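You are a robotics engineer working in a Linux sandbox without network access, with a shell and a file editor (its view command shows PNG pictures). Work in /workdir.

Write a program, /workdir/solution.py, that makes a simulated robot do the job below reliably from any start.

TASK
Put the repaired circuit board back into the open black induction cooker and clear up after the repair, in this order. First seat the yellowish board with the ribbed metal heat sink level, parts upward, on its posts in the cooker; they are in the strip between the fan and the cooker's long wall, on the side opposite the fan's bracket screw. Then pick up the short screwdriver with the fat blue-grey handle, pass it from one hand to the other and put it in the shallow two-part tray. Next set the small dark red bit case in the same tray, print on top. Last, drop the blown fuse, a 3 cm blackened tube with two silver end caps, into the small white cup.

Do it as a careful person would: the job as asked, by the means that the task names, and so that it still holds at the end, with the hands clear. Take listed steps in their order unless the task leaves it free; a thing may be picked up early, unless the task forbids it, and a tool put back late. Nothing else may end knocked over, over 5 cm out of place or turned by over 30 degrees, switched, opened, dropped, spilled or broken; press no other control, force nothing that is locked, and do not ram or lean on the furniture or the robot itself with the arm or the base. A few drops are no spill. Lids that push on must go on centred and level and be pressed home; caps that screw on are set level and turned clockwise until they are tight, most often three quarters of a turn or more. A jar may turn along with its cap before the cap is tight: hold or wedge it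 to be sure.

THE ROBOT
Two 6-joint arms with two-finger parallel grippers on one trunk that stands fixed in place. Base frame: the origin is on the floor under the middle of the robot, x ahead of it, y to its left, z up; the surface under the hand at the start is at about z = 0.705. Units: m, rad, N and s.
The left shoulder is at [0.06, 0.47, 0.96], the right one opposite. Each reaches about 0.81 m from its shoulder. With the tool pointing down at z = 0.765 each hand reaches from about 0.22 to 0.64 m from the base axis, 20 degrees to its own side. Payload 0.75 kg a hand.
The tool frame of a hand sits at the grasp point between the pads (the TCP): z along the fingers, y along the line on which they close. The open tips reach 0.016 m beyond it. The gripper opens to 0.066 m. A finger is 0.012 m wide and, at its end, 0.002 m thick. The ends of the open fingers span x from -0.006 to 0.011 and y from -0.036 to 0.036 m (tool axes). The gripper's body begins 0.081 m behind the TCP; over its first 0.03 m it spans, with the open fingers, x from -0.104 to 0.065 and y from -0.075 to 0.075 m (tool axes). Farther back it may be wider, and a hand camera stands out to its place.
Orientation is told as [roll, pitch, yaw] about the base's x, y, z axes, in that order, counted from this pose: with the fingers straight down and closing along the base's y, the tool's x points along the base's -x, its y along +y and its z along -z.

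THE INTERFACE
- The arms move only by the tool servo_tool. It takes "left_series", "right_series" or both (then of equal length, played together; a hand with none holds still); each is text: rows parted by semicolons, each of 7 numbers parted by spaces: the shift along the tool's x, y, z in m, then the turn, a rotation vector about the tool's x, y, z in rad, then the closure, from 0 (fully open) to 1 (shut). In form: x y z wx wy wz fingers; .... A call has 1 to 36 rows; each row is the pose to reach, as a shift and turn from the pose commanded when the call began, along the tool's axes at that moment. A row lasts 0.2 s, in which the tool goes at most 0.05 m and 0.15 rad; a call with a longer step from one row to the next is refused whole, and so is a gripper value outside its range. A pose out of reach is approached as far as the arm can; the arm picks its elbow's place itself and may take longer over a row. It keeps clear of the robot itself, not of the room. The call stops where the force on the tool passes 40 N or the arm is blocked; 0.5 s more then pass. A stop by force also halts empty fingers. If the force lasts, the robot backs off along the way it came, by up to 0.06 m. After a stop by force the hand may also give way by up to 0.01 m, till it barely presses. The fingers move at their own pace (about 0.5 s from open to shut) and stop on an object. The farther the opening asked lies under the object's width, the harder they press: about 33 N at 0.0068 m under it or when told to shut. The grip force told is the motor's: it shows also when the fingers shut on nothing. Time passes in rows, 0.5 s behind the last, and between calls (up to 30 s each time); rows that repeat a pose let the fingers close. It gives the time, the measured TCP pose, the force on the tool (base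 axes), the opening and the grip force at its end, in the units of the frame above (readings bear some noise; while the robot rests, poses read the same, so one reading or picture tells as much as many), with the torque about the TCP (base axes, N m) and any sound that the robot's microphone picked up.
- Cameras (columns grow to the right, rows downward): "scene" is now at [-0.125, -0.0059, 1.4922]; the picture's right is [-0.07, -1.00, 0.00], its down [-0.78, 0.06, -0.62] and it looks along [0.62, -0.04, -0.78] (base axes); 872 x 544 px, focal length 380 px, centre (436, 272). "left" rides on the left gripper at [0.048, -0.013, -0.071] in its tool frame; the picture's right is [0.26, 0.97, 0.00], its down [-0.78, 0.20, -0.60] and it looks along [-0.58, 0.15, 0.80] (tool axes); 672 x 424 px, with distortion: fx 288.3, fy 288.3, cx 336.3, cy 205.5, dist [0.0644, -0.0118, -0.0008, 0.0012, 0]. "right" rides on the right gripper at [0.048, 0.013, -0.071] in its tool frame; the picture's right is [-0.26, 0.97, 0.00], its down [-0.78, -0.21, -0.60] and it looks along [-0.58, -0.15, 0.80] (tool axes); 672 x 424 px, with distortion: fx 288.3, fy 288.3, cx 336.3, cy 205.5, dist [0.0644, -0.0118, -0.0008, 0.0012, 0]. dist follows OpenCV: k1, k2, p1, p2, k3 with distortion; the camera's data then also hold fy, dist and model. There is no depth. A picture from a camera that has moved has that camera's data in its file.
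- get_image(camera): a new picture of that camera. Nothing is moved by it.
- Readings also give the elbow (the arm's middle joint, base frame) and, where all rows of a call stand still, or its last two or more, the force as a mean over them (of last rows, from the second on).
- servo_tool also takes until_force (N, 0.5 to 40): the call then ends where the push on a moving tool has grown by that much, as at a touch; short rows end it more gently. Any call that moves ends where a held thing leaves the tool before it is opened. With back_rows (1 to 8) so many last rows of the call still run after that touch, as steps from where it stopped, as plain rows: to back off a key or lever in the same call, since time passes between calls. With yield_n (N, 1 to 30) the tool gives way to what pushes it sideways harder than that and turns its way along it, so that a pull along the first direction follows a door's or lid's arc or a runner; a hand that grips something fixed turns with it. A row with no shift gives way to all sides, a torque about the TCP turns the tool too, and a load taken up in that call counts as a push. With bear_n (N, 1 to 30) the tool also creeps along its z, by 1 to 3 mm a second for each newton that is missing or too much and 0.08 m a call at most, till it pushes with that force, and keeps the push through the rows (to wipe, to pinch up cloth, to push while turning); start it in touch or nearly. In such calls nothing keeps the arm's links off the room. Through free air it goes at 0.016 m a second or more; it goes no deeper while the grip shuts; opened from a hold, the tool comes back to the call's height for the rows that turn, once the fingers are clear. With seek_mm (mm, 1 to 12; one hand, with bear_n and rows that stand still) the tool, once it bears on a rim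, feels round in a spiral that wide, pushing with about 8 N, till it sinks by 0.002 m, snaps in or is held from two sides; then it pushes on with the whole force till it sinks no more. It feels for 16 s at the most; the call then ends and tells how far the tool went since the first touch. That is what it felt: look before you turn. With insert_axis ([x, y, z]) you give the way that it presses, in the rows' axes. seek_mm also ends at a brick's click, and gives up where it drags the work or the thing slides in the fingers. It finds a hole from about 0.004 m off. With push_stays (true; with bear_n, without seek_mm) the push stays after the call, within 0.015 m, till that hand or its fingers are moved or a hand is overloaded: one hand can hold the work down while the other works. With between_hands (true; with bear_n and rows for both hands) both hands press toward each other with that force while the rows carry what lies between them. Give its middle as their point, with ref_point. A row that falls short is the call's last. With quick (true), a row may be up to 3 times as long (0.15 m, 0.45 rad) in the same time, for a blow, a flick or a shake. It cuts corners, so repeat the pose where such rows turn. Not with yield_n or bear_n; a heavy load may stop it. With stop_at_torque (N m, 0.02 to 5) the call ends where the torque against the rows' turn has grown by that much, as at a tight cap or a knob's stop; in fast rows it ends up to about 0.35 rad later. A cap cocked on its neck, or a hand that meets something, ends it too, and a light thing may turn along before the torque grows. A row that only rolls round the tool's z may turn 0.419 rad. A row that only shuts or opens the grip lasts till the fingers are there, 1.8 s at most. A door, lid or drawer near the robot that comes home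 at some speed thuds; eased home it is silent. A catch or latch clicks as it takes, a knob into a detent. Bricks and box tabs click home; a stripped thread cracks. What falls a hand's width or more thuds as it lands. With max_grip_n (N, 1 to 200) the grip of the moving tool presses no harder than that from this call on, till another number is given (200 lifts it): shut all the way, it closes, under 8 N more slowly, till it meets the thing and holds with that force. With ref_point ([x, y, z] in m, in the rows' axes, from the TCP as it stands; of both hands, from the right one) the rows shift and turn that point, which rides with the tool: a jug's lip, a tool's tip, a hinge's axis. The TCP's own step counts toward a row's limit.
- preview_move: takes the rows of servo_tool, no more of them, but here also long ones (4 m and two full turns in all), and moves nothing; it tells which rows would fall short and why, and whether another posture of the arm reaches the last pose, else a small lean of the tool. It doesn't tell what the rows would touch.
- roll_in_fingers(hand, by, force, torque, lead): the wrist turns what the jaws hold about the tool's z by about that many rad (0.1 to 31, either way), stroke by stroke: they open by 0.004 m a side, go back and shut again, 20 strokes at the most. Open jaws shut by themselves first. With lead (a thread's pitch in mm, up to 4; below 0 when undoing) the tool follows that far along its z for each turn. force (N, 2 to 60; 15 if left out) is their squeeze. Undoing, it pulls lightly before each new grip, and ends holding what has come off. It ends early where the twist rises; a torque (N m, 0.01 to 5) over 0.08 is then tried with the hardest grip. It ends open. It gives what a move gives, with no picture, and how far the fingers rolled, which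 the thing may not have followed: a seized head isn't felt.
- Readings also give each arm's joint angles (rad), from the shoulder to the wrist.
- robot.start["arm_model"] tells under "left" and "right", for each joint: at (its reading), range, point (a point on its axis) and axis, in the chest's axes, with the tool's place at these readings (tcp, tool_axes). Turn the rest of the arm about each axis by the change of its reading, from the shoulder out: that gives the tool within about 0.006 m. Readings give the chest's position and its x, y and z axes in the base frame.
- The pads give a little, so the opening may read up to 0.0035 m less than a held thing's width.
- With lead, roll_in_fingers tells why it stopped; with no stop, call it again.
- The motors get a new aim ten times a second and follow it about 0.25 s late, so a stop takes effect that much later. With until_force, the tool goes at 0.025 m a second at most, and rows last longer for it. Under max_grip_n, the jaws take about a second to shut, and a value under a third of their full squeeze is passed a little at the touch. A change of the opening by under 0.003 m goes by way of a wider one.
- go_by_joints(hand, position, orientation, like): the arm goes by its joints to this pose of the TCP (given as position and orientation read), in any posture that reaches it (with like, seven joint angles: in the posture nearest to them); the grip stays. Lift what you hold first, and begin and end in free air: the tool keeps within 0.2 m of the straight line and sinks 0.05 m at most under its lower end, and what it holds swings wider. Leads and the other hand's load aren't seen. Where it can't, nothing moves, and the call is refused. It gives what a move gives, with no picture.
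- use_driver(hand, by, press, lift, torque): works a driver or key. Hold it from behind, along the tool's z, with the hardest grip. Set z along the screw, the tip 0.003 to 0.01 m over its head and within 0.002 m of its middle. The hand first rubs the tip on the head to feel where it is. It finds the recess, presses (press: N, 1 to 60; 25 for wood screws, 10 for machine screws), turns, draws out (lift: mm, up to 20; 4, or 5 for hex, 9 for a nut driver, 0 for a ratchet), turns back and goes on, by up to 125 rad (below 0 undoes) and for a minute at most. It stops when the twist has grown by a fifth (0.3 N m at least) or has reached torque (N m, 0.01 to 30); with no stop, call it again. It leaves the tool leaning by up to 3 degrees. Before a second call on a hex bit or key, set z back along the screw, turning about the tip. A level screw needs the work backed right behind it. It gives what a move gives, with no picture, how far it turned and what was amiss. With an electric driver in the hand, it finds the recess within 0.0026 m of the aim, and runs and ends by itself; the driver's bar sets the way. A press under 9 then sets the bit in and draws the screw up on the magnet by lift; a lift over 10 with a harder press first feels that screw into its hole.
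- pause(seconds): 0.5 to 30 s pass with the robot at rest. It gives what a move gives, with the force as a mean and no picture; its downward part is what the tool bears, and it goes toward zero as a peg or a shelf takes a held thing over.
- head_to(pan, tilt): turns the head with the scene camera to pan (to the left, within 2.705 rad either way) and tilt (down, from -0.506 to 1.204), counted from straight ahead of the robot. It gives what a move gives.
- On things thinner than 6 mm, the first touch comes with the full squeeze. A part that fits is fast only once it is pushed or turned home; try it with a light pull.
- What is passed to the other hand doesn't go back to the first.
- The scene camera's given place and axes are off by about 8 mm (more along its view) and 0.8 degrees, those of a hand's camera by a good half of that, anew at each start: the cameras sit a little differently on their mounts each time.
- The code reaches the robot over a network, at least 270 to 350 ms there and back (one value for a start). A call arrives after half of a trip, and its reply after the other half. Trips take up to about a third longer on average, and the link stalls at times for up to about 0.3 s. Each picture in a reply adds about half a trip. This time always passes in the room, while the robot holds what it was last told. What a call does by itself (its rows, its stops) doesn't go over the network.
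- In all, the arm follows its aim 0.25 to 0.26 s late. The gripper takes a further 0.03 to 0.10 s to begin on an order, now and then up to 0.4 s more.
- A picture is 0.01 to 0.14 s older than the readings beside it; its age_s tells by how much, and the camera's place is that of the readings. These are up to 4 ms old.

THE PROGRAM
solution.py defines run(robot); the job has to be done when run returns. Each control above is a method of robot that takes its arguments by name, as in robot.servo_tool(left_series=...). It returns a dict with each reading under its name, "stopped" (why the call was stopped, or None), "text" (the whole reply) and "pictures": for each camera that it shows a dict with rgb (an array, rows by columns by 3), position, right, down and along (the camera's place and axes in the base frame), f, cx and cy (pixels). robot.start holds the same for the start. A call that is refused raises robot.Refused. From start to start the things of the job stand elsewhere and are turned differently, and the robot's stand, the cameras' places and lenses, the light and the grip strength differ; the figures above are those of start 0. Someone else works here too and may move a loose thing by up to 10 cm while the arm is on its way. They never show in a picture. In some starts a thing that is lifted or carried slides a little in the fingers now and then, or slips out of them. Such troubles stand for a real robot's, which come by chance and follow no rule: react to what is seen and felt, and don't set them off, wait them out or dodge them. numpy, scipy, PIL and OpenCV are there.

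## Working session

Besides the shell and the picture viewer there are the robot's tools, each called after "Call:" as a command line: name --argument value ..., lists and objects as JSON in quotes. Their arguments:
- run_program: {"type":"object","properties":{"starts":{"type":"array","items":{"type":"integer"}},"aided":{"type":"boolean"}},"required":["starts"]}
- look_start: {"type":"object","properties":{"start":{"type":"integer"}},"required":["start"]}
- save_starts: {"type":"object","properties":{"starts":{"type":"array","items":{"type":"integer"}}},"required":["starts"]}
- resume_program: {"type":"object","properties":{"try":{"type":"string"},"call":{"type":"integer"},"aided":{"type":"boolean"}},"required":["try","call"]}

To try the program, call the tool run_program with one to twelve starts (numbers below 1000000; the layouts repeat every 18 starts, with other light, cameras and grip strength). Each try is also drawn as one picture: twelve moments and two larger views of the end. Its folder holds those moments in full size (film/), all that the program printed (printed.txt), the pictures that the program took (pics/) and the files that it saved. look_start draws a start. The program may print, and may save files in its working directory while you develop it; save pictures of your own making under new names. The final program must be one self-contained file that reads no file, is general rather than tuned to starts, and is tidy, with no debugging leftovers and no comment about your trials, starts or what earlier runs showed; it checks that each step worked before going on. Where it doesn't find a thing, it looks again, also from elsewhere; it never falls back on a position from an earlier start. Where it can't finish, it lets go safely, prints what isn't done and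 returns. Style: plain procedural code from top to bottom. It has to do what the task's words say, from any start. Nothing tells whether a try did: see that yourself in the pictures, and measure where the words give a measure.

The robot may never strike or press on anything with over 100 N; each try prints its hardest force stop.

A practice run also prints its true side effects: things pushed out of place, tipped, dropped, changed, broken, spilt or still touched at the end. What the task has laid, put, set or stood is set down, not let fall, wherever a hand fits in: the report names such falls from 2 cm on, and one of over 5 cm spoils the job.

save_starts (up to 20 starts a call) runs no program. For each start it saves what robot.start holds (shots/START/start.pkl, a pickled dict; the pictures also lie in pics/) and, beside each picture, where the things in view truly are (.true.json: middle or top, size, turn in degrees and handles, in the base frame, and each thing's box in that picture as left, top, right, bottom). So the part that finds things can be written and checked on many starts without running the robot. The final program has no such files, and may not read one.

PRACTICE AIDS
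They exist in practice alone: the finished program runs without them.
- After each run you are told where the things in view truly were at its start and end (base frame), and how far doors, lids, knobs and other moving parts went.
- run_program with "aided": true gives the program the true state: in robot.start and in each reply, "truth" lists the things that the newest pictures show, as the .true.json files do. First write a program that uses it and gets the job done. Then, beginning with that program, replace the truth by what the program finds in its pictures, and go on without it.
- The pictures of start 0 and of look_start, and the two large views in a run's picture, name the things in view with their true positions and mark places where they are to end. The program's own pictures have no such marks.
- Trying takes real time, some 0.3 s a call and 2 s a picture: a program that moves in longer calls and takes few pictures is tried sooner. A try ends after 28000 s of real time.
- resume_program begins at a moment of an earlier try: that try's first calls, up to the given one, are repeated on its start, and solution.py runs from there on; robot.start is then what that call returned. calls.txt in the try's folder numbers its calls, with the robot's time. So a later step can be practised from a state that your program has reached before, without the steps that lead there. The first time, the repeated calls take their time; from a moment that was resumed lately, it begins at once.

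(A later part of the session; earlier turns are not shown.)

View /workdir/dev/v.png

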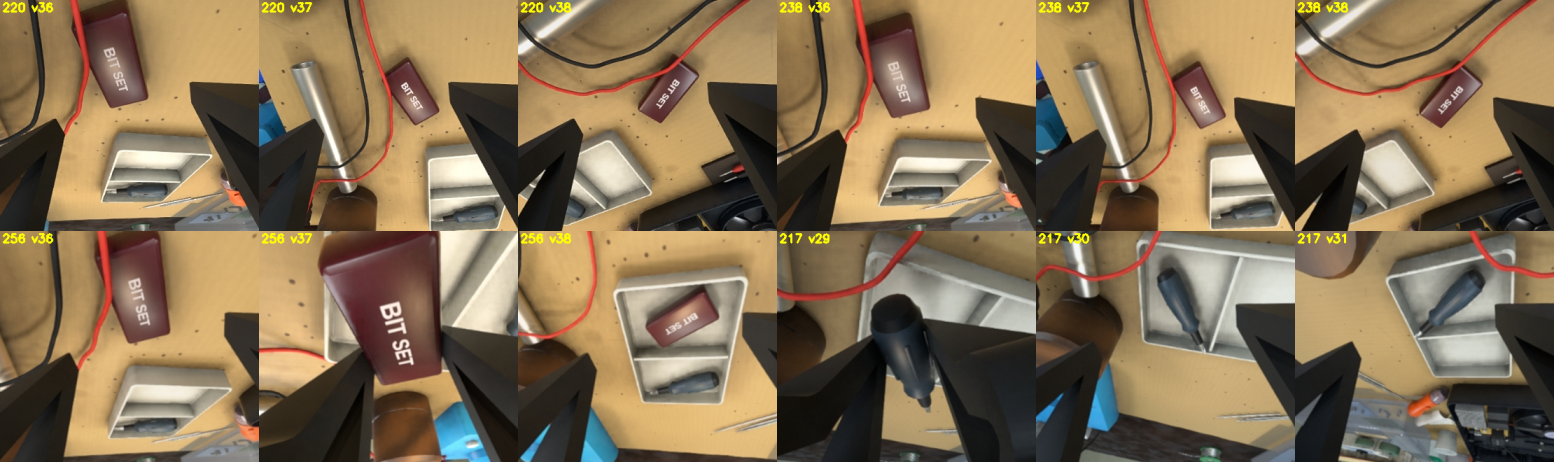

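```bash
cd /workdir && wc -l src/*.py && cat src/f_hold.py
```

```text
  352 src/a_base.py
  161 src/b_poses.py
  106 src/c_calib.py
  268 src/d_find.py
  124 src/e_look.py
  242 src/f_hold.py
  223 src/g_steps.py
   53 src/h_run.py
 1529 total


# ---------------------------------------------------------------- taking hold and letting go

# What fingers must not land on, as blocks in the frames of cooker (walls, board, bosses, fan), tray and cup.
COOKER_WALLS = [(-143, -138, -186, 186, 4), (138, 143, -186, 186, 4), (-143, 143, -186, -181, 4),
                (-143, 143, 181, 186, 4), (45, 126, -157, 13, 5), (-93, 35, -74, -52, -4),
                *[(x - 7, x + 7, y - 7, y + 7, 0) for x, y, _ in MARKS[:7] * 1000],
                *[(-24 - x, -24 + x, -67 - y, -67 + y, -12) for x, y in lathe((0, 61))[1:5, :2] * 1000]]
WALLS = {TRAY.name: [(-75, 75, -50, -48, 0), (-75, 75, 48, 50, 0),
                     *[(x - 1, x + 1, -50, 50, 0) for x in (-74, 0, 74)]],
         CUP.name: [(-27, 27, -27, 27, 0)]}
# The fingers open by this much more than a thing's width.
SLACK = 0.011


def grip_at(along, depth, lean, yaw=0.0, roll=0.0):
    """A hand pose astride a thing's x axis, with the fingertips so far below that axis."""
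    tips = shift(depth * np.tan(lean), 0, -depth)
    return twist([along, 0, 0, roll, 0, 0]) @ turn(z=yaw) @ tips @ DOWN @ turn(y=-lean) @ shift(0, 0, -TIP)


def grip_width(thing, grip):
    if thing is SCREWDRIVER and grip[0, 3] > 0.014:
        return 0.009
    return 0.026 if thing is BOARD else np.ptp(thing.points @ grip[:3, 1])


def over(pose):
    """Where the hand stops to look before it goes down to a pose."""
    return raised(pose @ shift(0.008, 0, -0.04), 0.008)


def workable(job, arm, pose):
    """Whether the hand can come down to this pose from above."""
    return all(feasible(job, arm, each) for each in (pose, raised(pose, 0.03), over(pose)))


def finger_room(job, thing, grip):
    """How far the open fingers would be from walls, and the shift along their closing line that it takes."""
    fixtures = [(job.cooker, COOKER_WALLS)] + [(job.last_seen[n], WALLS[n]) for n in WALLS if n in job.last_seen]
    hand, ways = job.last_seen[thing.name] @ grip, []
    for aside in (0, 0.004, -0.004):
        fingers = carry(hand @ shift(0, aside, 0), finger_points(grip_width(thing, grip) + SLACK))
        room = min(block_gap(frame, blocks, fingers).min() for frame, blocks in fixtures)
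        ways.append((min(room, 0.003) - abs(aside) / 5, aside))
    return max(ways)


def good_grips(job, arm, thing, *choices):
    """The grips that suit the arm best and keep the fingers off walls, the very best first.

    The choices are lists of grips, the favoured list first. Places where grips were tried before lose favour.
    """
    ways = []
    for rank, grips in enumerate(choices):
        for grip in grips:
            hand = job.last_seen[thing.name] @ grip
            if workable(job, arm, hand):
                tries = sum(norm(hand[:3, 3] - place) < 0.008 for place in job.tried)
                ways.append((0.35 * rank + 0.25 * tries - 150 * finger_room(job, thing, grip)[0] + strain(arm, hand)
                             + tilt_of(hand @ DOWN)**2 + 0.02 * abs(joints_for(arm, hand)[5]), grip))
    if not ways:
        raise OutOfReach(f"the {arm.name} hand cannot reach the {thing.name}")
    ways.sort(key=lambda way: way[0])
    return [grip for cost, grip in ways if cost < ways[0][0] + 0.3]


def take_hold(job, arm, thing, grip, resting):
    """Shut the fingers on a thing. Resting is a pose of the hand in which it could be set down."""
    set_fingers(job, arm, 0, force=18 if thing is FUSE else 200)
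    width = grip_width(thing, grip)
    least = max(width - 0.007, 0.0018)
    if not least < arm.opening < width + 0.0017:
        raise Setback(f"the {arm.name} hand missed the {thing.name}")
    unroll = turn(x=np.arctan(grip[2, 1] / grip[1, 1])) if thing is SCREWDRIVER else np.eye(4)
    arm.load = Record(thing=thing, pose=inv(grip) @ unroll, least_opening=least, resting=resting)
    job.fallen = None


def pick(job, arm, thing, grip):
    """Take hold of a thing, by a grip given in its frame, after a last look from above it."""
    travel(job, arm, over(job.last_seen[thing.name] @ grip), within=0.005)
    if not confirm(job, arm, thing):
        raise Setback(f"the {thing.name} is no longer where it was")
    goal = job.last_seen[thing.name] @ grip @ shift(0, finger_room(job, thing, grip)[1], 0)
    job.tried.append(goal[:3, 3])
    set_fingers(job, arm, grip_width(thing, grip) + SLACK)
    move(job, arm, raised(goal, 0.03), within=0.003, pace=0.012)
    move(job, arm, raised(goal, 0.011), within=0.0013, pace=0.008)
    touch_down(job, arm, goal)
    shortfall = where(arm)[2, 3] - goal[2, 3]
    if shortfall > 0.0015:
        touch_down(job, arm, raised(goal, -min(shortfall, 0.003)))
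    miss = step_to(goal, where(arm))[:3] * [1, 0, 1]
    take_hold(job, arm, thing, grip @ shift(*miss), where(arm))


def carry_to(job, arm, pose, **options):
    """Bring the held thing to a pose."""
    move(job, arm, pose @ inv(arm.load.pose), **options)


def lift(job, arm, gap):
    """Go straight up until fingers and load are so far over the bench."""
    height = next((h for h in np.arange(0.005, 0.1, 0.005) if tip_gap(job, arm, raised(where(arm), h)) > gap), 0.1)
    move(job, arm, raised(where(arm), height), within=0.008, pace=0.01)


def let_go(job, arm):
    """Open the fingers a little and draw them back."""
    if arm.load:
        job.last_seen[arm.load.thing.name] = where(arm) @ arm.load.pose
    arm.load = None
    set_fingers(job, arm, arm.opening + 0.008)
    move(job, arm, where(arm) @ shift(0, 0, -0.03), pace=0.008)
    lift(job, arm, 0.03)


def set_down(job, arm, goal):
    """Lower the hand from over the goal until its load rests, and let go."""
    move(job, arm, raised(goal, 0.028), within=0.002, pace=0.012)
    move(job, arm, raised(goal, 0.006), within=0.0015, pace=0.008)
    touch_down(job, arm, raised(goal, -0.0015))
    let_go(job, arm)


def put_back(job, arm):
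    travel(job, arm, over(arm.load.resting), within=0.006)
    set_down(job, arm, raised(arm.load.resting, 0.003))


# ---------------------------------------------------------------- room in the tray

CELL = 0.001
TRAY_FLOOR = -0.019


def case_grips(along):
    return [shift(0, 0, -0.008) @ grip_at(along, 0.005 * (1 - lean), lean, yaw)
            for lean, yaw in product(np.arange(5) * 0.12, [0, np.pi])]


def clutter(views, plane, half, background):
    """Which cells round a pose's origin differ from the colour that most background cells have."""
    grid = plane_grid(plane, half, CELL)
    odd, shown = np.zeros((2, *grid.shape[:2]))
    for view in views:
        seen, picture = visible(view, grid), tones(sample(view.image, project(view, grid)))
        if (seen & background).any():
            change = picture - np.median(picture[seen & background], axis=0)
            odd += seen & ((change[..., 0] < -0.85) | (change[..., 1] < -0.4) | (change[..., 2] > 0.7))
            shown += seen
    return odd > 0.4 * np.maximum(shown, 1)


def room_map(free):
    """For each cell the distance to the nearest one that is not free; negative inside those."""
    inside, outside = [cv2.distanceTransform(np.uint8(cells), cv2.DIST_L2, 5) for cells in (free, ~free)]
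    return (inside - outside) * CELL


def room_at(room, points):
    cells = np.clip(np.round(points[..., :2] / CELL).astype(int) + len(room) // 2, 0, len(room) - 1)
    return room[cells[..., 1], cells[..., 0]]


def survey_tray(job, arm, but=None):
    """Find the tray, and map the room between its walls and beside all but one thing in or over it."""
    tray = find(job, arm, TRAY)
    x, y, _ = np.moveaxis(abs(plane_grid(np.eye(4), 0.11, CELL)), 2, 0)
    inside = (0.0015 < x) & (x < 0.0725) & (y < 0.0475)
    taken = clutter(job.views, tray @ shift(0, 0, -0.003), 0.11, inside) & inside
    if but:
        cells = plane_grid(inv(job.last_seen[but.name]) @ tray, 0.11, CELL)
        taken &= (abs(cells) > but.points.max(0) + 0.008)[..., :2].any(2)
    taken = cv2.morphologyEx(np.uint8(taken), cv2.MORPH_OPEN, np.ones((2, 2))) > 0
    job.tray_room = room_map(inside), room_map(~taken)


def tray_way(job, arm, thing, grips, side):
    """The best way to lay a thing in one part of the tray: its merit, its pose in the tray's frame, the grip."""
    def merits(spots, points):
        points = spots[:, None] + points
        beside = np.minimum(room_at(others, points).min(1), 0.006)
        return np.minimum(room_at(walls, points).min(1), 0.006), beside - 0.009 * (beside < 0)

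    tray, (walls, others) = job.last_seen[TRAY.name], job.tray_room
    fingers = finger_points(np.ptp(thing.points[:, 1]) + 0.004)
    filled = np.concatenate([thing.points * [x / 8, y / 5, 0] for x, y in np.ndindex(9, 6)])
    footprint = np.unique(np.round(filled / 0.002), axis=0) * 0.002
    spots = box(side * np.arange(17, 58, 2), np.arange(-24, 25, 2), [0])
    rolls = np.arange(-4, 5) * 0.15 if thing is SCREWDRIVER else [0]
    ways = []
    for yaw in np.arange(36) * np.pi / 18:
        body = np.array(merits(spots, carry(turn(z=yaw), footprint)))
        best = [k for k in np.argsort(-2 * body[0] - body[1] - room_at(walls, spots) / 50)[:80] if body[0, k] > 0]
        for grip, roll, pitch in product(grips, rolls, [0, 0.15, -0.15]) if best else ():
            pose = turn(z=yaw) @ turn(y=pitch) @ turn(x=roll)
            ends = carry(pose @ grip, fingers)
            height = TRAY_FLOOR - min(carry(pose, thing.points)[:, 2].min(), ends[:, 2].min() - 0.001)
            from_walls, from_others = np.minimum(body[:, best], merits(spots[best], ends[ends[:, 2] + height < 0.004]))
            merit = 2 * from_walls + 4 * np.minimum(from_walls - 0.003, 0) + from_others
            merit -= 0.012 * tilt_of(pose @ grip @ DOWN)**2 + 0.008 * roll**2
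            pose = shift(*spots[best][merit.argmax(), :2], height) @ pose
            gap = min(lamp_gap(job, raised(tray @ pose @ grip, 0.04)), 0.045)
            ways.append((merit.max() + 0.06 * gap - 0.03 * abs(pitch), pose, grip))
    ways.sort(key=lambda way: -way[0])
    return next((way for way in ways if workable(job, arm, tray @ way[1] @ way[2])), (-1, None, None))


def tray_place(job, arm, thing, grips):
    """Where in the tray to lay a thing, and by which grip; the screwdriver leaves a part for the case."""
    ways = []
    for side in (1, -1):
        merit, place, grip = tray_way(job, arm, thing, grips, side)
        if thing is SCREWDRIVER:
            merit += 1.5 * max(tray_way(job, arm, CASE, case_grips(0)[:6], -side)[0], -0.1)
        ways.append((merit, place, grip))
    _, place, grip = max(ways, key=lambda way: way[0])
    if place is None:
        raise OutOfReach(f"the {arm.name} hand cannot reach the tray")
    return place, grip


def lay_in_tray(job, arm):
    """Set the held thing down in the tray, which is sought again if it has been moved."""
    place, grip = tray_place(job, arm, arm.load.thing, [inv(arm.load.pose)])
    travel(job, arm, over(job.last_seen[TRAY.name] @ place @ grip), within=0.006)
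    if confirm(job, arm, TRAY):
        set_down(job, arm, job.last_seen[TRAY.name] @ place @ grip)
    else:
        survey_tray(job, arm)


def rests_in_tray(job, thing):
    """Whether the thing, as last seen, lies flat on the tray's floor."""
    pose = job.last_seen[thing.name]
    if not in_tray(job, pose[:3, 3]):
        return False
    x, y, z = carry(inv(job.last_seen[TRAY.name]) @ pose, thing.points).T
    return abs(x).max() < 0.077 and abs(y).max() < 0.052 and (z.max() + z.min()) / 2 < -0.0035
```

```bash
cd /workdir && cat src/g_steps.py src/h_run.py
```

```text
# ---------------------------------------------------------------- the steps
# A step returns True once it sees its thing in place. Otherwise it has one go at it, from where things stand.

# The board on its posts, in the cooker's frame, with the heat sink toward the fan's end.
SEAT = shift(0.0855, -0.072, -0.0184) @ turn(z=-np.pi / 2)
# Where the screwdriver can be held, along its axis.
BUTT, HANDLE, NECK, SHANK = -0.023, -0.018, 0.006, 0.023


def fell(job, thing):
    """Whether a thing got to its place by a fall; then it is taken up once more and set down."""
    fallen, job.fallen = job.fallen, None
    return fallen is thing


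def board_grip(job, pose, seat):
    """An arm and a grip on the middle capacitor that serve both where the board is and on its posts."""
    ways = []
    for lean, arm in product(np.arange(0.1, 0.8, 0.05), job.arms.values()):
        grip = shift(0.0276, -0.017, 0.012 + 0.005 * lean) @ grip_at(0, 0, lean, np.pi / 2)
        if workable(job, arm, pose @ grip) and workable(job, arm, seat @ grip):
            ways.append((lean + strain(arm, pose @ grip) + strain(arm, seat @ grip), arm, grip))
    if not ways:
        raise OutOfReach("the board is out of reach")
    return min(ways, key=lambda way: way[0])[1:]


def feel_board(job, arm):
    """Measure how the board lies in the hand, where it may have slid down or tipped."""
    take_reading(job, job.robot.pause(seconds=0.5))
    check_loads(job)
    views, hand, fits = [take_view(job, arm, of_load=True)], where(arm), []
    for sink, tip in product([0, 0.005], [0, -0.14, 0.14]):
        start = raised(hand @ turn(y=tip), -sink) @ arm.load.pose
        score, pose = judge(BOARD, views, start, [0.001, 0.003, 0.003, 0.01 + abs(tip) / 2, 0.015, 0.015], DARK)
        fits.append((score - 4 * sink - 0.8 * abs(step_to(hand @ arm.load.pose, pose)[3]), pose))
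    score, pose = max(fits, key=lambda fit: fit[0])
    if score > LIKELY:
        arm.load.pose = inv(hand) @ pose


def seat_board(job):
    arm = job.board_arm
    if not arm.load:
        pose = find(job, arm, BOARD)
        if not sum(calibrate(job, view) for view in job.views):
            get_bearings(job)
            pose = find(job, arm, BOARD)
        job.seated = (abs(step_to(job.cooker @ SEAT, pose)) < [0.005, 0.005, 0.003, 0.04, 0.025, 0.05]).all()
        if not fell(job, BOARD) and job.seated:
            return True
        arm, grip = board_grip(job, pose, job.cooker @ SEAT)
        job.board_arm = arm
        park(job, other(job, arm))
        pick(job, arm, BOARD, grip)
    seat, pose = job.cooker @ SEAT, where(arm) @ arm.load.pose
    carry_to(job, arm, raised(pose, max(seat[2, 3] + 0.05 - pose[2, 3], 0.01)), pace=0.01)
    for height, within in [(0.05, 0.003), (0.036, 0.0015), (0.02, 0.0012), (0.006, 0.0012)]:
        carry_to(job, arm, raised(seat, height), within=within, pace=0.008)
        feel_board(job, arm)
    touch_down(job, arm, raised(seat, -0.002) @ inv(arm.load.pose))
    let_go(job, arm)
    return False


def pick_screwdriver(job, arm, alongs, yaws):
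    """At the cooker's end wall a cable may lie over its butt, so there it is first drawn forward."""
    choices = [[grip_at(along, 0.0075 - 0.008 * abs(roll), lean, yaw, roll)
                for lean, yaw, roll in product(np.arange(-2, 4) * 0.15, yaws, np.arange(-3, 4) * 0.15)]
               for along in alongs]
    pick(job, arm, SCREWDRIVER, good_grips(job, arm, SCREWDRIVER, *choices)[0])
    butt = where(arm) @ arm.load.pose @ shift(-0.044, 0, 0)
    if 0.155 < carry(inv(job.cooker), butt[:3, 3])[1] < 0.19:
        for ahead in (0.004, 0.024):
            carry_to(job, arm, butt @ turn(y=-0.2) @ shift(0.044 + ahead, 0, 0), pace=0.006)
    lift(job, arm, 0.025)


def handover_pose(job, grip):
    """Where the screwdriver is passed on: the left hand's pose, and the right one's for this grip."""
    left, right = job.arms["left"], job.arms["right"]
    for z, yaw, ahead in product([0.81, 0.825, 0.85], [0.15, 0.35, -0.05, 0.55], [0, -0.04, 0.04]):
        pose = shift(max(job.cooker[0, 3] - 0.07, 0.37) + ahead, 0.02, z) @ turn(z=yaw)
        giver, taker = pose @ turn(x=-1.15) @ inv(left.load.pose), pose @ turn(x=1.15) @ grip
        if all(feasible(job, arm, hand @ shift(0, 0, -back), margin=0.03)
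               for arm, hand in ((left, giver), (right, taker)) for back in (0, 0.08)):
            return giver, taker
    raise OutOfReach("the hands cannot meet")


def hand_over(job, place, grip):
    """Pass the screwdriver to the right hand, which takes it by this grip to lay it at this place in the tray."""
    left, right = job.arms["left"], job.arms["right"]
    giver, taker = handover_pose(job, grip)
    set_fingers(job, right, 0.045)
    travel(job, right, taker @ shift(0, 0, -0.09))
    travel(job, left, giver, within=0.004)
    taker = where(left) @ left.load.pose @ turn(x=2.3) @ grip
    try:
        move(job, right, taker @ shift(0, 0, -0.04), within=0.004, pace=0.012)
        move(job, right, taker, within=0.0015, pace=0.01)
        take_hold(job, right, SCREWDRIVER, grip, job.last_seen[TRAY.name] @ place @ grip)
    except Setback:
        set_fingers(job, right, 0.045)
        move(job, right, taker @ shift(0, 0, -0.09), within=0.02)
        if left.load:
            put_back(job, left)
        raise
    job.passed, left.load = True, None
    set_fingers(job, left, 0.036)
    move(job, left, where(left) @ shift(0, 0, -0.09), within=0.02, pace=0.015)


def stow_screwdriver(job):
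    left, right = job.arms["left"], job.arms["right"]
    if not job.passed:
        if not left.load:
            survey_tray(job, right)
            job.plan = tray_place(job, right, SCREWDRIVER, [grip_at(BUTT, 0.009, 0.15 * k) for k in range(4)])
            find(job, left, SCREWDRIVER)
            pick_screwdriver(job, left, [NECK, SHANK], [0])
        hand_over(job, *job.plan)
    elif not right.load:
        find(job, right, SCREWDRIVER)
        if not fell(job, SCREWDRIVER) and rests_in_tray(job, SCREWDRIVER):
            return True
        survey_tray(job, right, but=SCREWDRIVER)
        pick_screwdriver(job, right, [HANDLE, NECK, SHANK], [0, np.pi])
    lay_in_tray(job, right)
    return False


def shows_print(job):
    """Whether the last views of the case show pale letters along the middle of its top."""
    points = carry(job.last_seen[CASE.name], box(np.arange(-15, 15, 0.5), np.arange(-4, 4, 0.5), [0]))
    for view in job.views:
        greens = sample(np.log(view.image[..., 1] + 18), project(view, points)[None])[0][visible(view, points)]
        if len(greens) > 300 and np.percentile(greens, 90) - np.percentile(greens, 25) > 0.25:
            return True
    return False


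def case_holds(job):
    """Places along the case to take it by, first those where the fingers would not catch the bright red lead."""
    def lead_at(along):
        points = carry(job.last_seen[CASE.name] @ shift(along, 0, 0), box(range(-10, 11), range(-25, 26), [0]))
        colours = np.concatenate([sample(view.image, project(view, points)[None])[0] for view in job.views])
        return (colours[:, 0] - colours[:, 1] > 105).sum()

    return sorted([0, -0.018, 0.018], key=lambda along: lead_at(along) + 50 * (along != 0))


def stow_case(job):
    arm = job.arms["right"]
    if not arm.load:
        find(job, arm, CASE)
        if not fell(job, CASE) and rests_in_tray(job, CASE):
            if not shows_print(job):
                raise Trouble("the case lies in the tray, but its print does not show")
            return True
        choices = [case_grips(along) for along in case_holds(job)]
        survey_tray(job, arm, but=CASE)
        _, grip = tray_place(job, arm, CASE, good_grips(job, arm, CASE, *choices))
        pick(job, arm, CASE, grip)
        lift(job, arm, 0.014)
    lay_in_tray(job, arm)
    return False


def cup_pose(job, arm):
    """A hand pose that holds the fuse level with the cup's rim, with fuse and fingers both clear of it."""
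    middle, ways = job.last_seen[CUP.name][:3, 3], []
    for yaw, forward, sideways in product(np.arange(-6, 3) * 0.3, np.arange(9) * 0.1, [0, 0.15, 0.3]):
        axes = hand_axes(yaw * arm.side, forward, sideways * arm.side)
        pose = placed(axes, middle - carry(axes, arm.load.pose[:3, 3]) * [0.4, 0.4, 1])
        if workable(job, arm, pose):
            ways.append((forward**2 + 2 * sideways**2 + strain(arm, raised(pose, 0.03)) + 0.03 * abs(yaw + 1)
                         + 20 * max(0.035 - hand_gap(job, pose), 0), pose))
    if not ways:
        raise OutOfReach("the cup is out of reach")
    return min(ways, key=lambda way: way[0])[1]


def shows_contents(view, cup):
    """Whether a view shows sharp edges on the middle of the cup's floor, which has only soft shadows when empty."""
    mouth = plane_grid(shift(*cup), 0.03, CELL / 2)
    floor = mouth + (mouth - view.pose[:3, 3]) * 0.047 / (view.pose[2, 3] - cup[2])
    seen = (norm(mouth - cup, axis=2) < 0.024) & (norm((floor - cup)[..., :2], axis=2) < 0.016) & visible(view, mouth)
    shades = np.log(sample(view.image, project(view, mouth)).mean(2) + 18)
    edges = abs(cv2.GaussianBlur(shades, (0, 0), 1) - cv2.GaussianBlur(shades, (0, 0), 2))
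    return (edges[seen] > 0.033).sum() > 20


def fuse_in_cup(job, arm):
    """Look for the fuse on the cup's floor in the last views, and if need be from straight above."""
    cup = job.last_seen[CUP.name][:3, 3]
    return (any(shows_contents(view, cup) for view in job.views)
            or shows_contents(look_at(job, arm, cup, 0.17, -2.6 * arm.side, steep=True), cup))


def bin_fuse(job):
    arm = job.arms["left"]
    if not arm.load:
        find(job, arm, CUP)
        if FUSE.name in job.last_seen and fuse_in_cup(job, arm):
            return True
        slope = find(job, arm, FUSE)[2, 0]
        choices = [[grip_at(along, 0.004, lean, yaw, roll)
                    for lean, yaw, roll in product(np.arange(-2, 4) * 0.15, [0, np.pi], [0, -0.25, 0.25])]
                   for along in (0.006 * np.sign(slope) if abs(slope) > 0.12 else 0, 0.012, -0.012)]
        pick(job, arm, FUSE, good_grips(job, arm, FUSE, *choices)[0])
        lift(job, arm, 0.018)
    travel(job, arm, over(cup_pose(job, arm)), within=0.006)
    if confirm(job, arm, CUP):
        goal = cup_pose(job, arm)
        move(job, arm, raised(goal, 0.022), within=0.004, pace=0.012)
        move(job, arm, goal, within=0.004, pace=0.008)
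        let_go(job, arm)
    else:
        find(job, arm, CUP)
    return False


# ---------------------------------------------------------------- the job

STEPS = [(seat_board, "seating the board"), (stow_screwdriver, "passing the screwdriver into the tray"),
         (stow_case, "setting the bit case in the tray"), (bin_fuse, "dropping the fuse into the cup")]


def draw_back(job):
    """Take empty hands away from whatever they were at."""
    for arm in job.arms.values():
        if not arm.load and tip_gap(job, arm, where(arm)) < 0.015:
            let_go(job, arm)


def clear_hands(job):
    """Set down what the hands still hold, and take them away from the bench."""
    draw_back(job)
    for arm in job.arms.values():
        if arm.load:
            put_back(job, arm)
        park(job, arm)
    return True


def see_through(job, step, name):
    """Repeat a step until it finds its work done. Returns whether it did."""
    for _ in range(8):
        try:
            reason = "it would not stay in place"
            draw_back(job)
            if step(job):
                return True
        except Setback as setback:
            reason = setback
            print(f"A setback in {name}: {setback}.")
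        except (Trouble, job.robot.Refused) as trouble:
            reason = trouble
            break
    print(f"Not done: {name}, because {reason}.")
    return False


def run(robot):
    job = set_up(robot)
    job.board_arm = job.arms["right"]
    if see_through(job, get_bearings, "getting the bearings"):
        for step, name in STEPS:
            if not see_through(job, step, name):
                see_through(job, clear_hands, "letting go")
    else:
        print("Not done:", ", ".join(name for _, name in STEPS) + ".")
    see_through(job, clear_hands, "clearing the hands")
```

```bash
cd /workdir && diff -r dev/src_018 src; cat dev/ed.py dev/mk.sh dev/r4.py dev/r5.py
```

```text
diff -r dev/src_018/a_base.py src/a_base.py
185c185
<                  last_seen={}, scores={}, tried=[], fallen=None, seated=False, passed=False)
---
>                  last_seen={}, scores={}, doubts=[], tried=[], fallen=None, seated=False, passed=False)
diff -r dev/src_018/e_look.py src/e_look.py
52a53,58
> def as_left(job, thing, pose):
>     """Whether a pose is where the thing was left in the tray, whose shaded walls may weaken its match."""
>     return (thing.name in job.last_seen and ground_at(job, thing, pose[:3, 3]) == PALE
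>             and norm((pose - job.last_seen[thing.name])[:3, 3]) < 0.015)
> 
> 
69c75,76
<             finds.append((*fits_near(job, thing, views, placed(guess, centre), 0.006, swing=0.2)[0], views))
---
>             score, pose = fits_near(job, thing, views, placed(guess, centre), 0.006, swing=0.2)[0]
>             finds.append((score + 0.1 * as_left(job, thing, pose), pose, views))
104c111,114
<     """Look from where the hand is whether the thing is still in its place, and note that place afresh."""
---
>     """Look from where the hand is whether the thing is still in its place, and note that place afresh.
> 
>     The fingers may hide much of it, so a weaker match will do each time it has been sought anew.
>     """
110,113c120,124
<     still_there = score > min(LIKELY, 0.6 * job.scores[thing.name])
<     if still_there:
<         job.last_seen[thing.name] = pose
<     return still_there
---
>     if score < min(LIKELY, 0.6 * job.scores[thing.name]) * 0.88**job.doubts.count(thing.name):
>         job.doubts.append(thing.name)
>         return False
>     job.last_seen[thing.name] = pose
>     return True
diff -r dev/src_018/f_hold.py src/f_hold.py
139c139
< def case_grips(*alongs):
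---
> def case_grips(along):
141c141
<             for lean, along, yaw in product(np.arange(5) * 0.12, alongs, [0, np.pi])]
---
>             for lean, yaw in product(np.arange(5) * 0.12, [0, np.pi])]
190c190
<     filled = np.concatenate([thing.points * [share, 1, 0] for share in np.linspace(0, 1, 9)])
---
>     filled = np.concatenate([thing.points * [x / 8, y / 5, 0] for x, y in np.ndindex(9, 6)])
diff -r dev/src_018/g_steps.py src/g_steps.py
144a145,154
> def case_holds(job):
>     """Places along the case to take it by, first those where the fingers would not catch the bright red lead."""
>     def lead_at(along):
>         points = carry(job.last_seen[CASE.name] @ shift(along, 0, 0), box(range(-10, 11), range(-25, 26), [0]))
>         colours = np.concatenate([sample(view.image, project(view, points)[None])[0] for view in job.views])
>         return (colours[:, 0] - colours[:, 1] > 105).sum()
> 
>     return sorted([0, -0.018, 0.018], key=lambda along: lead_at(along) + 50 * (along != 0))
> 
> 
152a163
>         choices = [case_grips(along) for along in case_holds(job)]
154c165
<         _, grip = tray_place(job, arm, CASE, good_grips(job, arm, CASE, case_grips(0), case_grips(-0.02, 0.02)))
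---
>         _, grip = tray_place(job, arm, CASE, good_grips(job, arm, CASE, *choices))
def sub(f,a,b,n=1):
    f='/workdir/'+f; s=open(f).read(); assert s.count(a)>=1,(f,a); open(f,'w').write(s.replace(a,b) if n==0 else s.replace(a,b,n))
def cut(f,a,b,new):
    f='/workdir/'+f; s=open(f).read(); i=s.index(a); j=s.index(b,i+1) if b else len(s); open(f,'w').write(s[:i]+new+s[j:])
#!/bin/bash
cd /workdir; cat src/[a-y]_*.py dev/hook.py $1 > solution.py; python -c "import ast;ast.parse(open('/workdir/solution.py').read())"
exec(open('/workdir/dev/rp.py').read())
G=[grip_at(BUTT, 0.009, 0.15 * k) for k in range(4)]; ims=[]
def show(job,tag):
    R=job.arms['right']; o=[]
    for side in (1,-1):
        m,p,g=tray_way(job,R,SCREWDRIVER,G,side); m2,p2,g2=tray_way(job,R,CASE,case_grips(0)[:6],-side); o.append((m+1.5*m2,m,m2,p,g,p2,g2))
    o.sort(key=lambda a:-a[0]); print(tag,*['%.1f (%.1f %.1f)'%tuple(np.array(a[:3])*1e3) for a in o]); _,_,_,p,g,p2,g2=o[0]
    ims.append(label(room_image(job.tray_room,way_marks(SCREWDRIVER,p,g)+way_marks(CASE,p2,g2)),tag))
job,view=replay('020_start312'); resurvey(job,[view(96),view(98)],[0.555,-0.28,0.727]); show(job,'312')
for r in runs('01[3-68]_*'):
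    job,V,d=load(r); s=int(r.split('start')[1]); n=[n for n in d['notes'] if n[0]=='place']
    if not n or (n[0][2][1]<0).sum()<60: continue
    job.tray_room=n[0][2]; job.last_seen=d['last']; job.seated=True; t=time.time(); show(job,'%d L%d'%(s,s%18))
print(time.time()-t)
tile(ims,5,scale=0.6)
exec(open('/workdir/dev/rp.py').read())
ims=[]
for r in ['013_start130','015_start166','018_start202']:
    job,V,d=load(r); k=[v for v in V if any(n=='bit case' for n,_ in v.held.values())][0].n
    F=[n for n in d['notes'] if n[0]=='fit' and n[1]=='bit case' and len(n[2])==2 and n[2][1]<k]
    f=max([n for n in F if n[2]==F[-1][2]],key=lambda n:n[5][0][0])
    job.last_seen={**d['last'],'bit case':f[5][0][1]}; job.views=[V[n] for n in f[2]]; job.tried=[]; job.seated=True
    job.tray_room=[n for n in d['notes'] if n[0]=='place' and n[1]=='bit case'][0][2]; R=job.arms['right']
    for holds in (case_holds(job),[0]):
        G=good_grips(job,R,CASE,*[case_grips(a) for a in holds]); W=[tray_way(job,R,CASE,G,s) for s in (1,-1)]; m,p,g=max(W,key=lambda w:w[0])
        print(r,holds,len(G),'%.1f'%(m*1e3),g[:3,3]*1e3,g[:3,2],'tilt',tilt_of(job.last_seen['tray']@p@g@DOWN),'lamp',lamp_gap(job,job.last_seen['tray']@p@g))
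        ims.append(room_image(job.tray_room,way_marks(CASE,p,g)))
tile(ims,2,scale=0.6)
```

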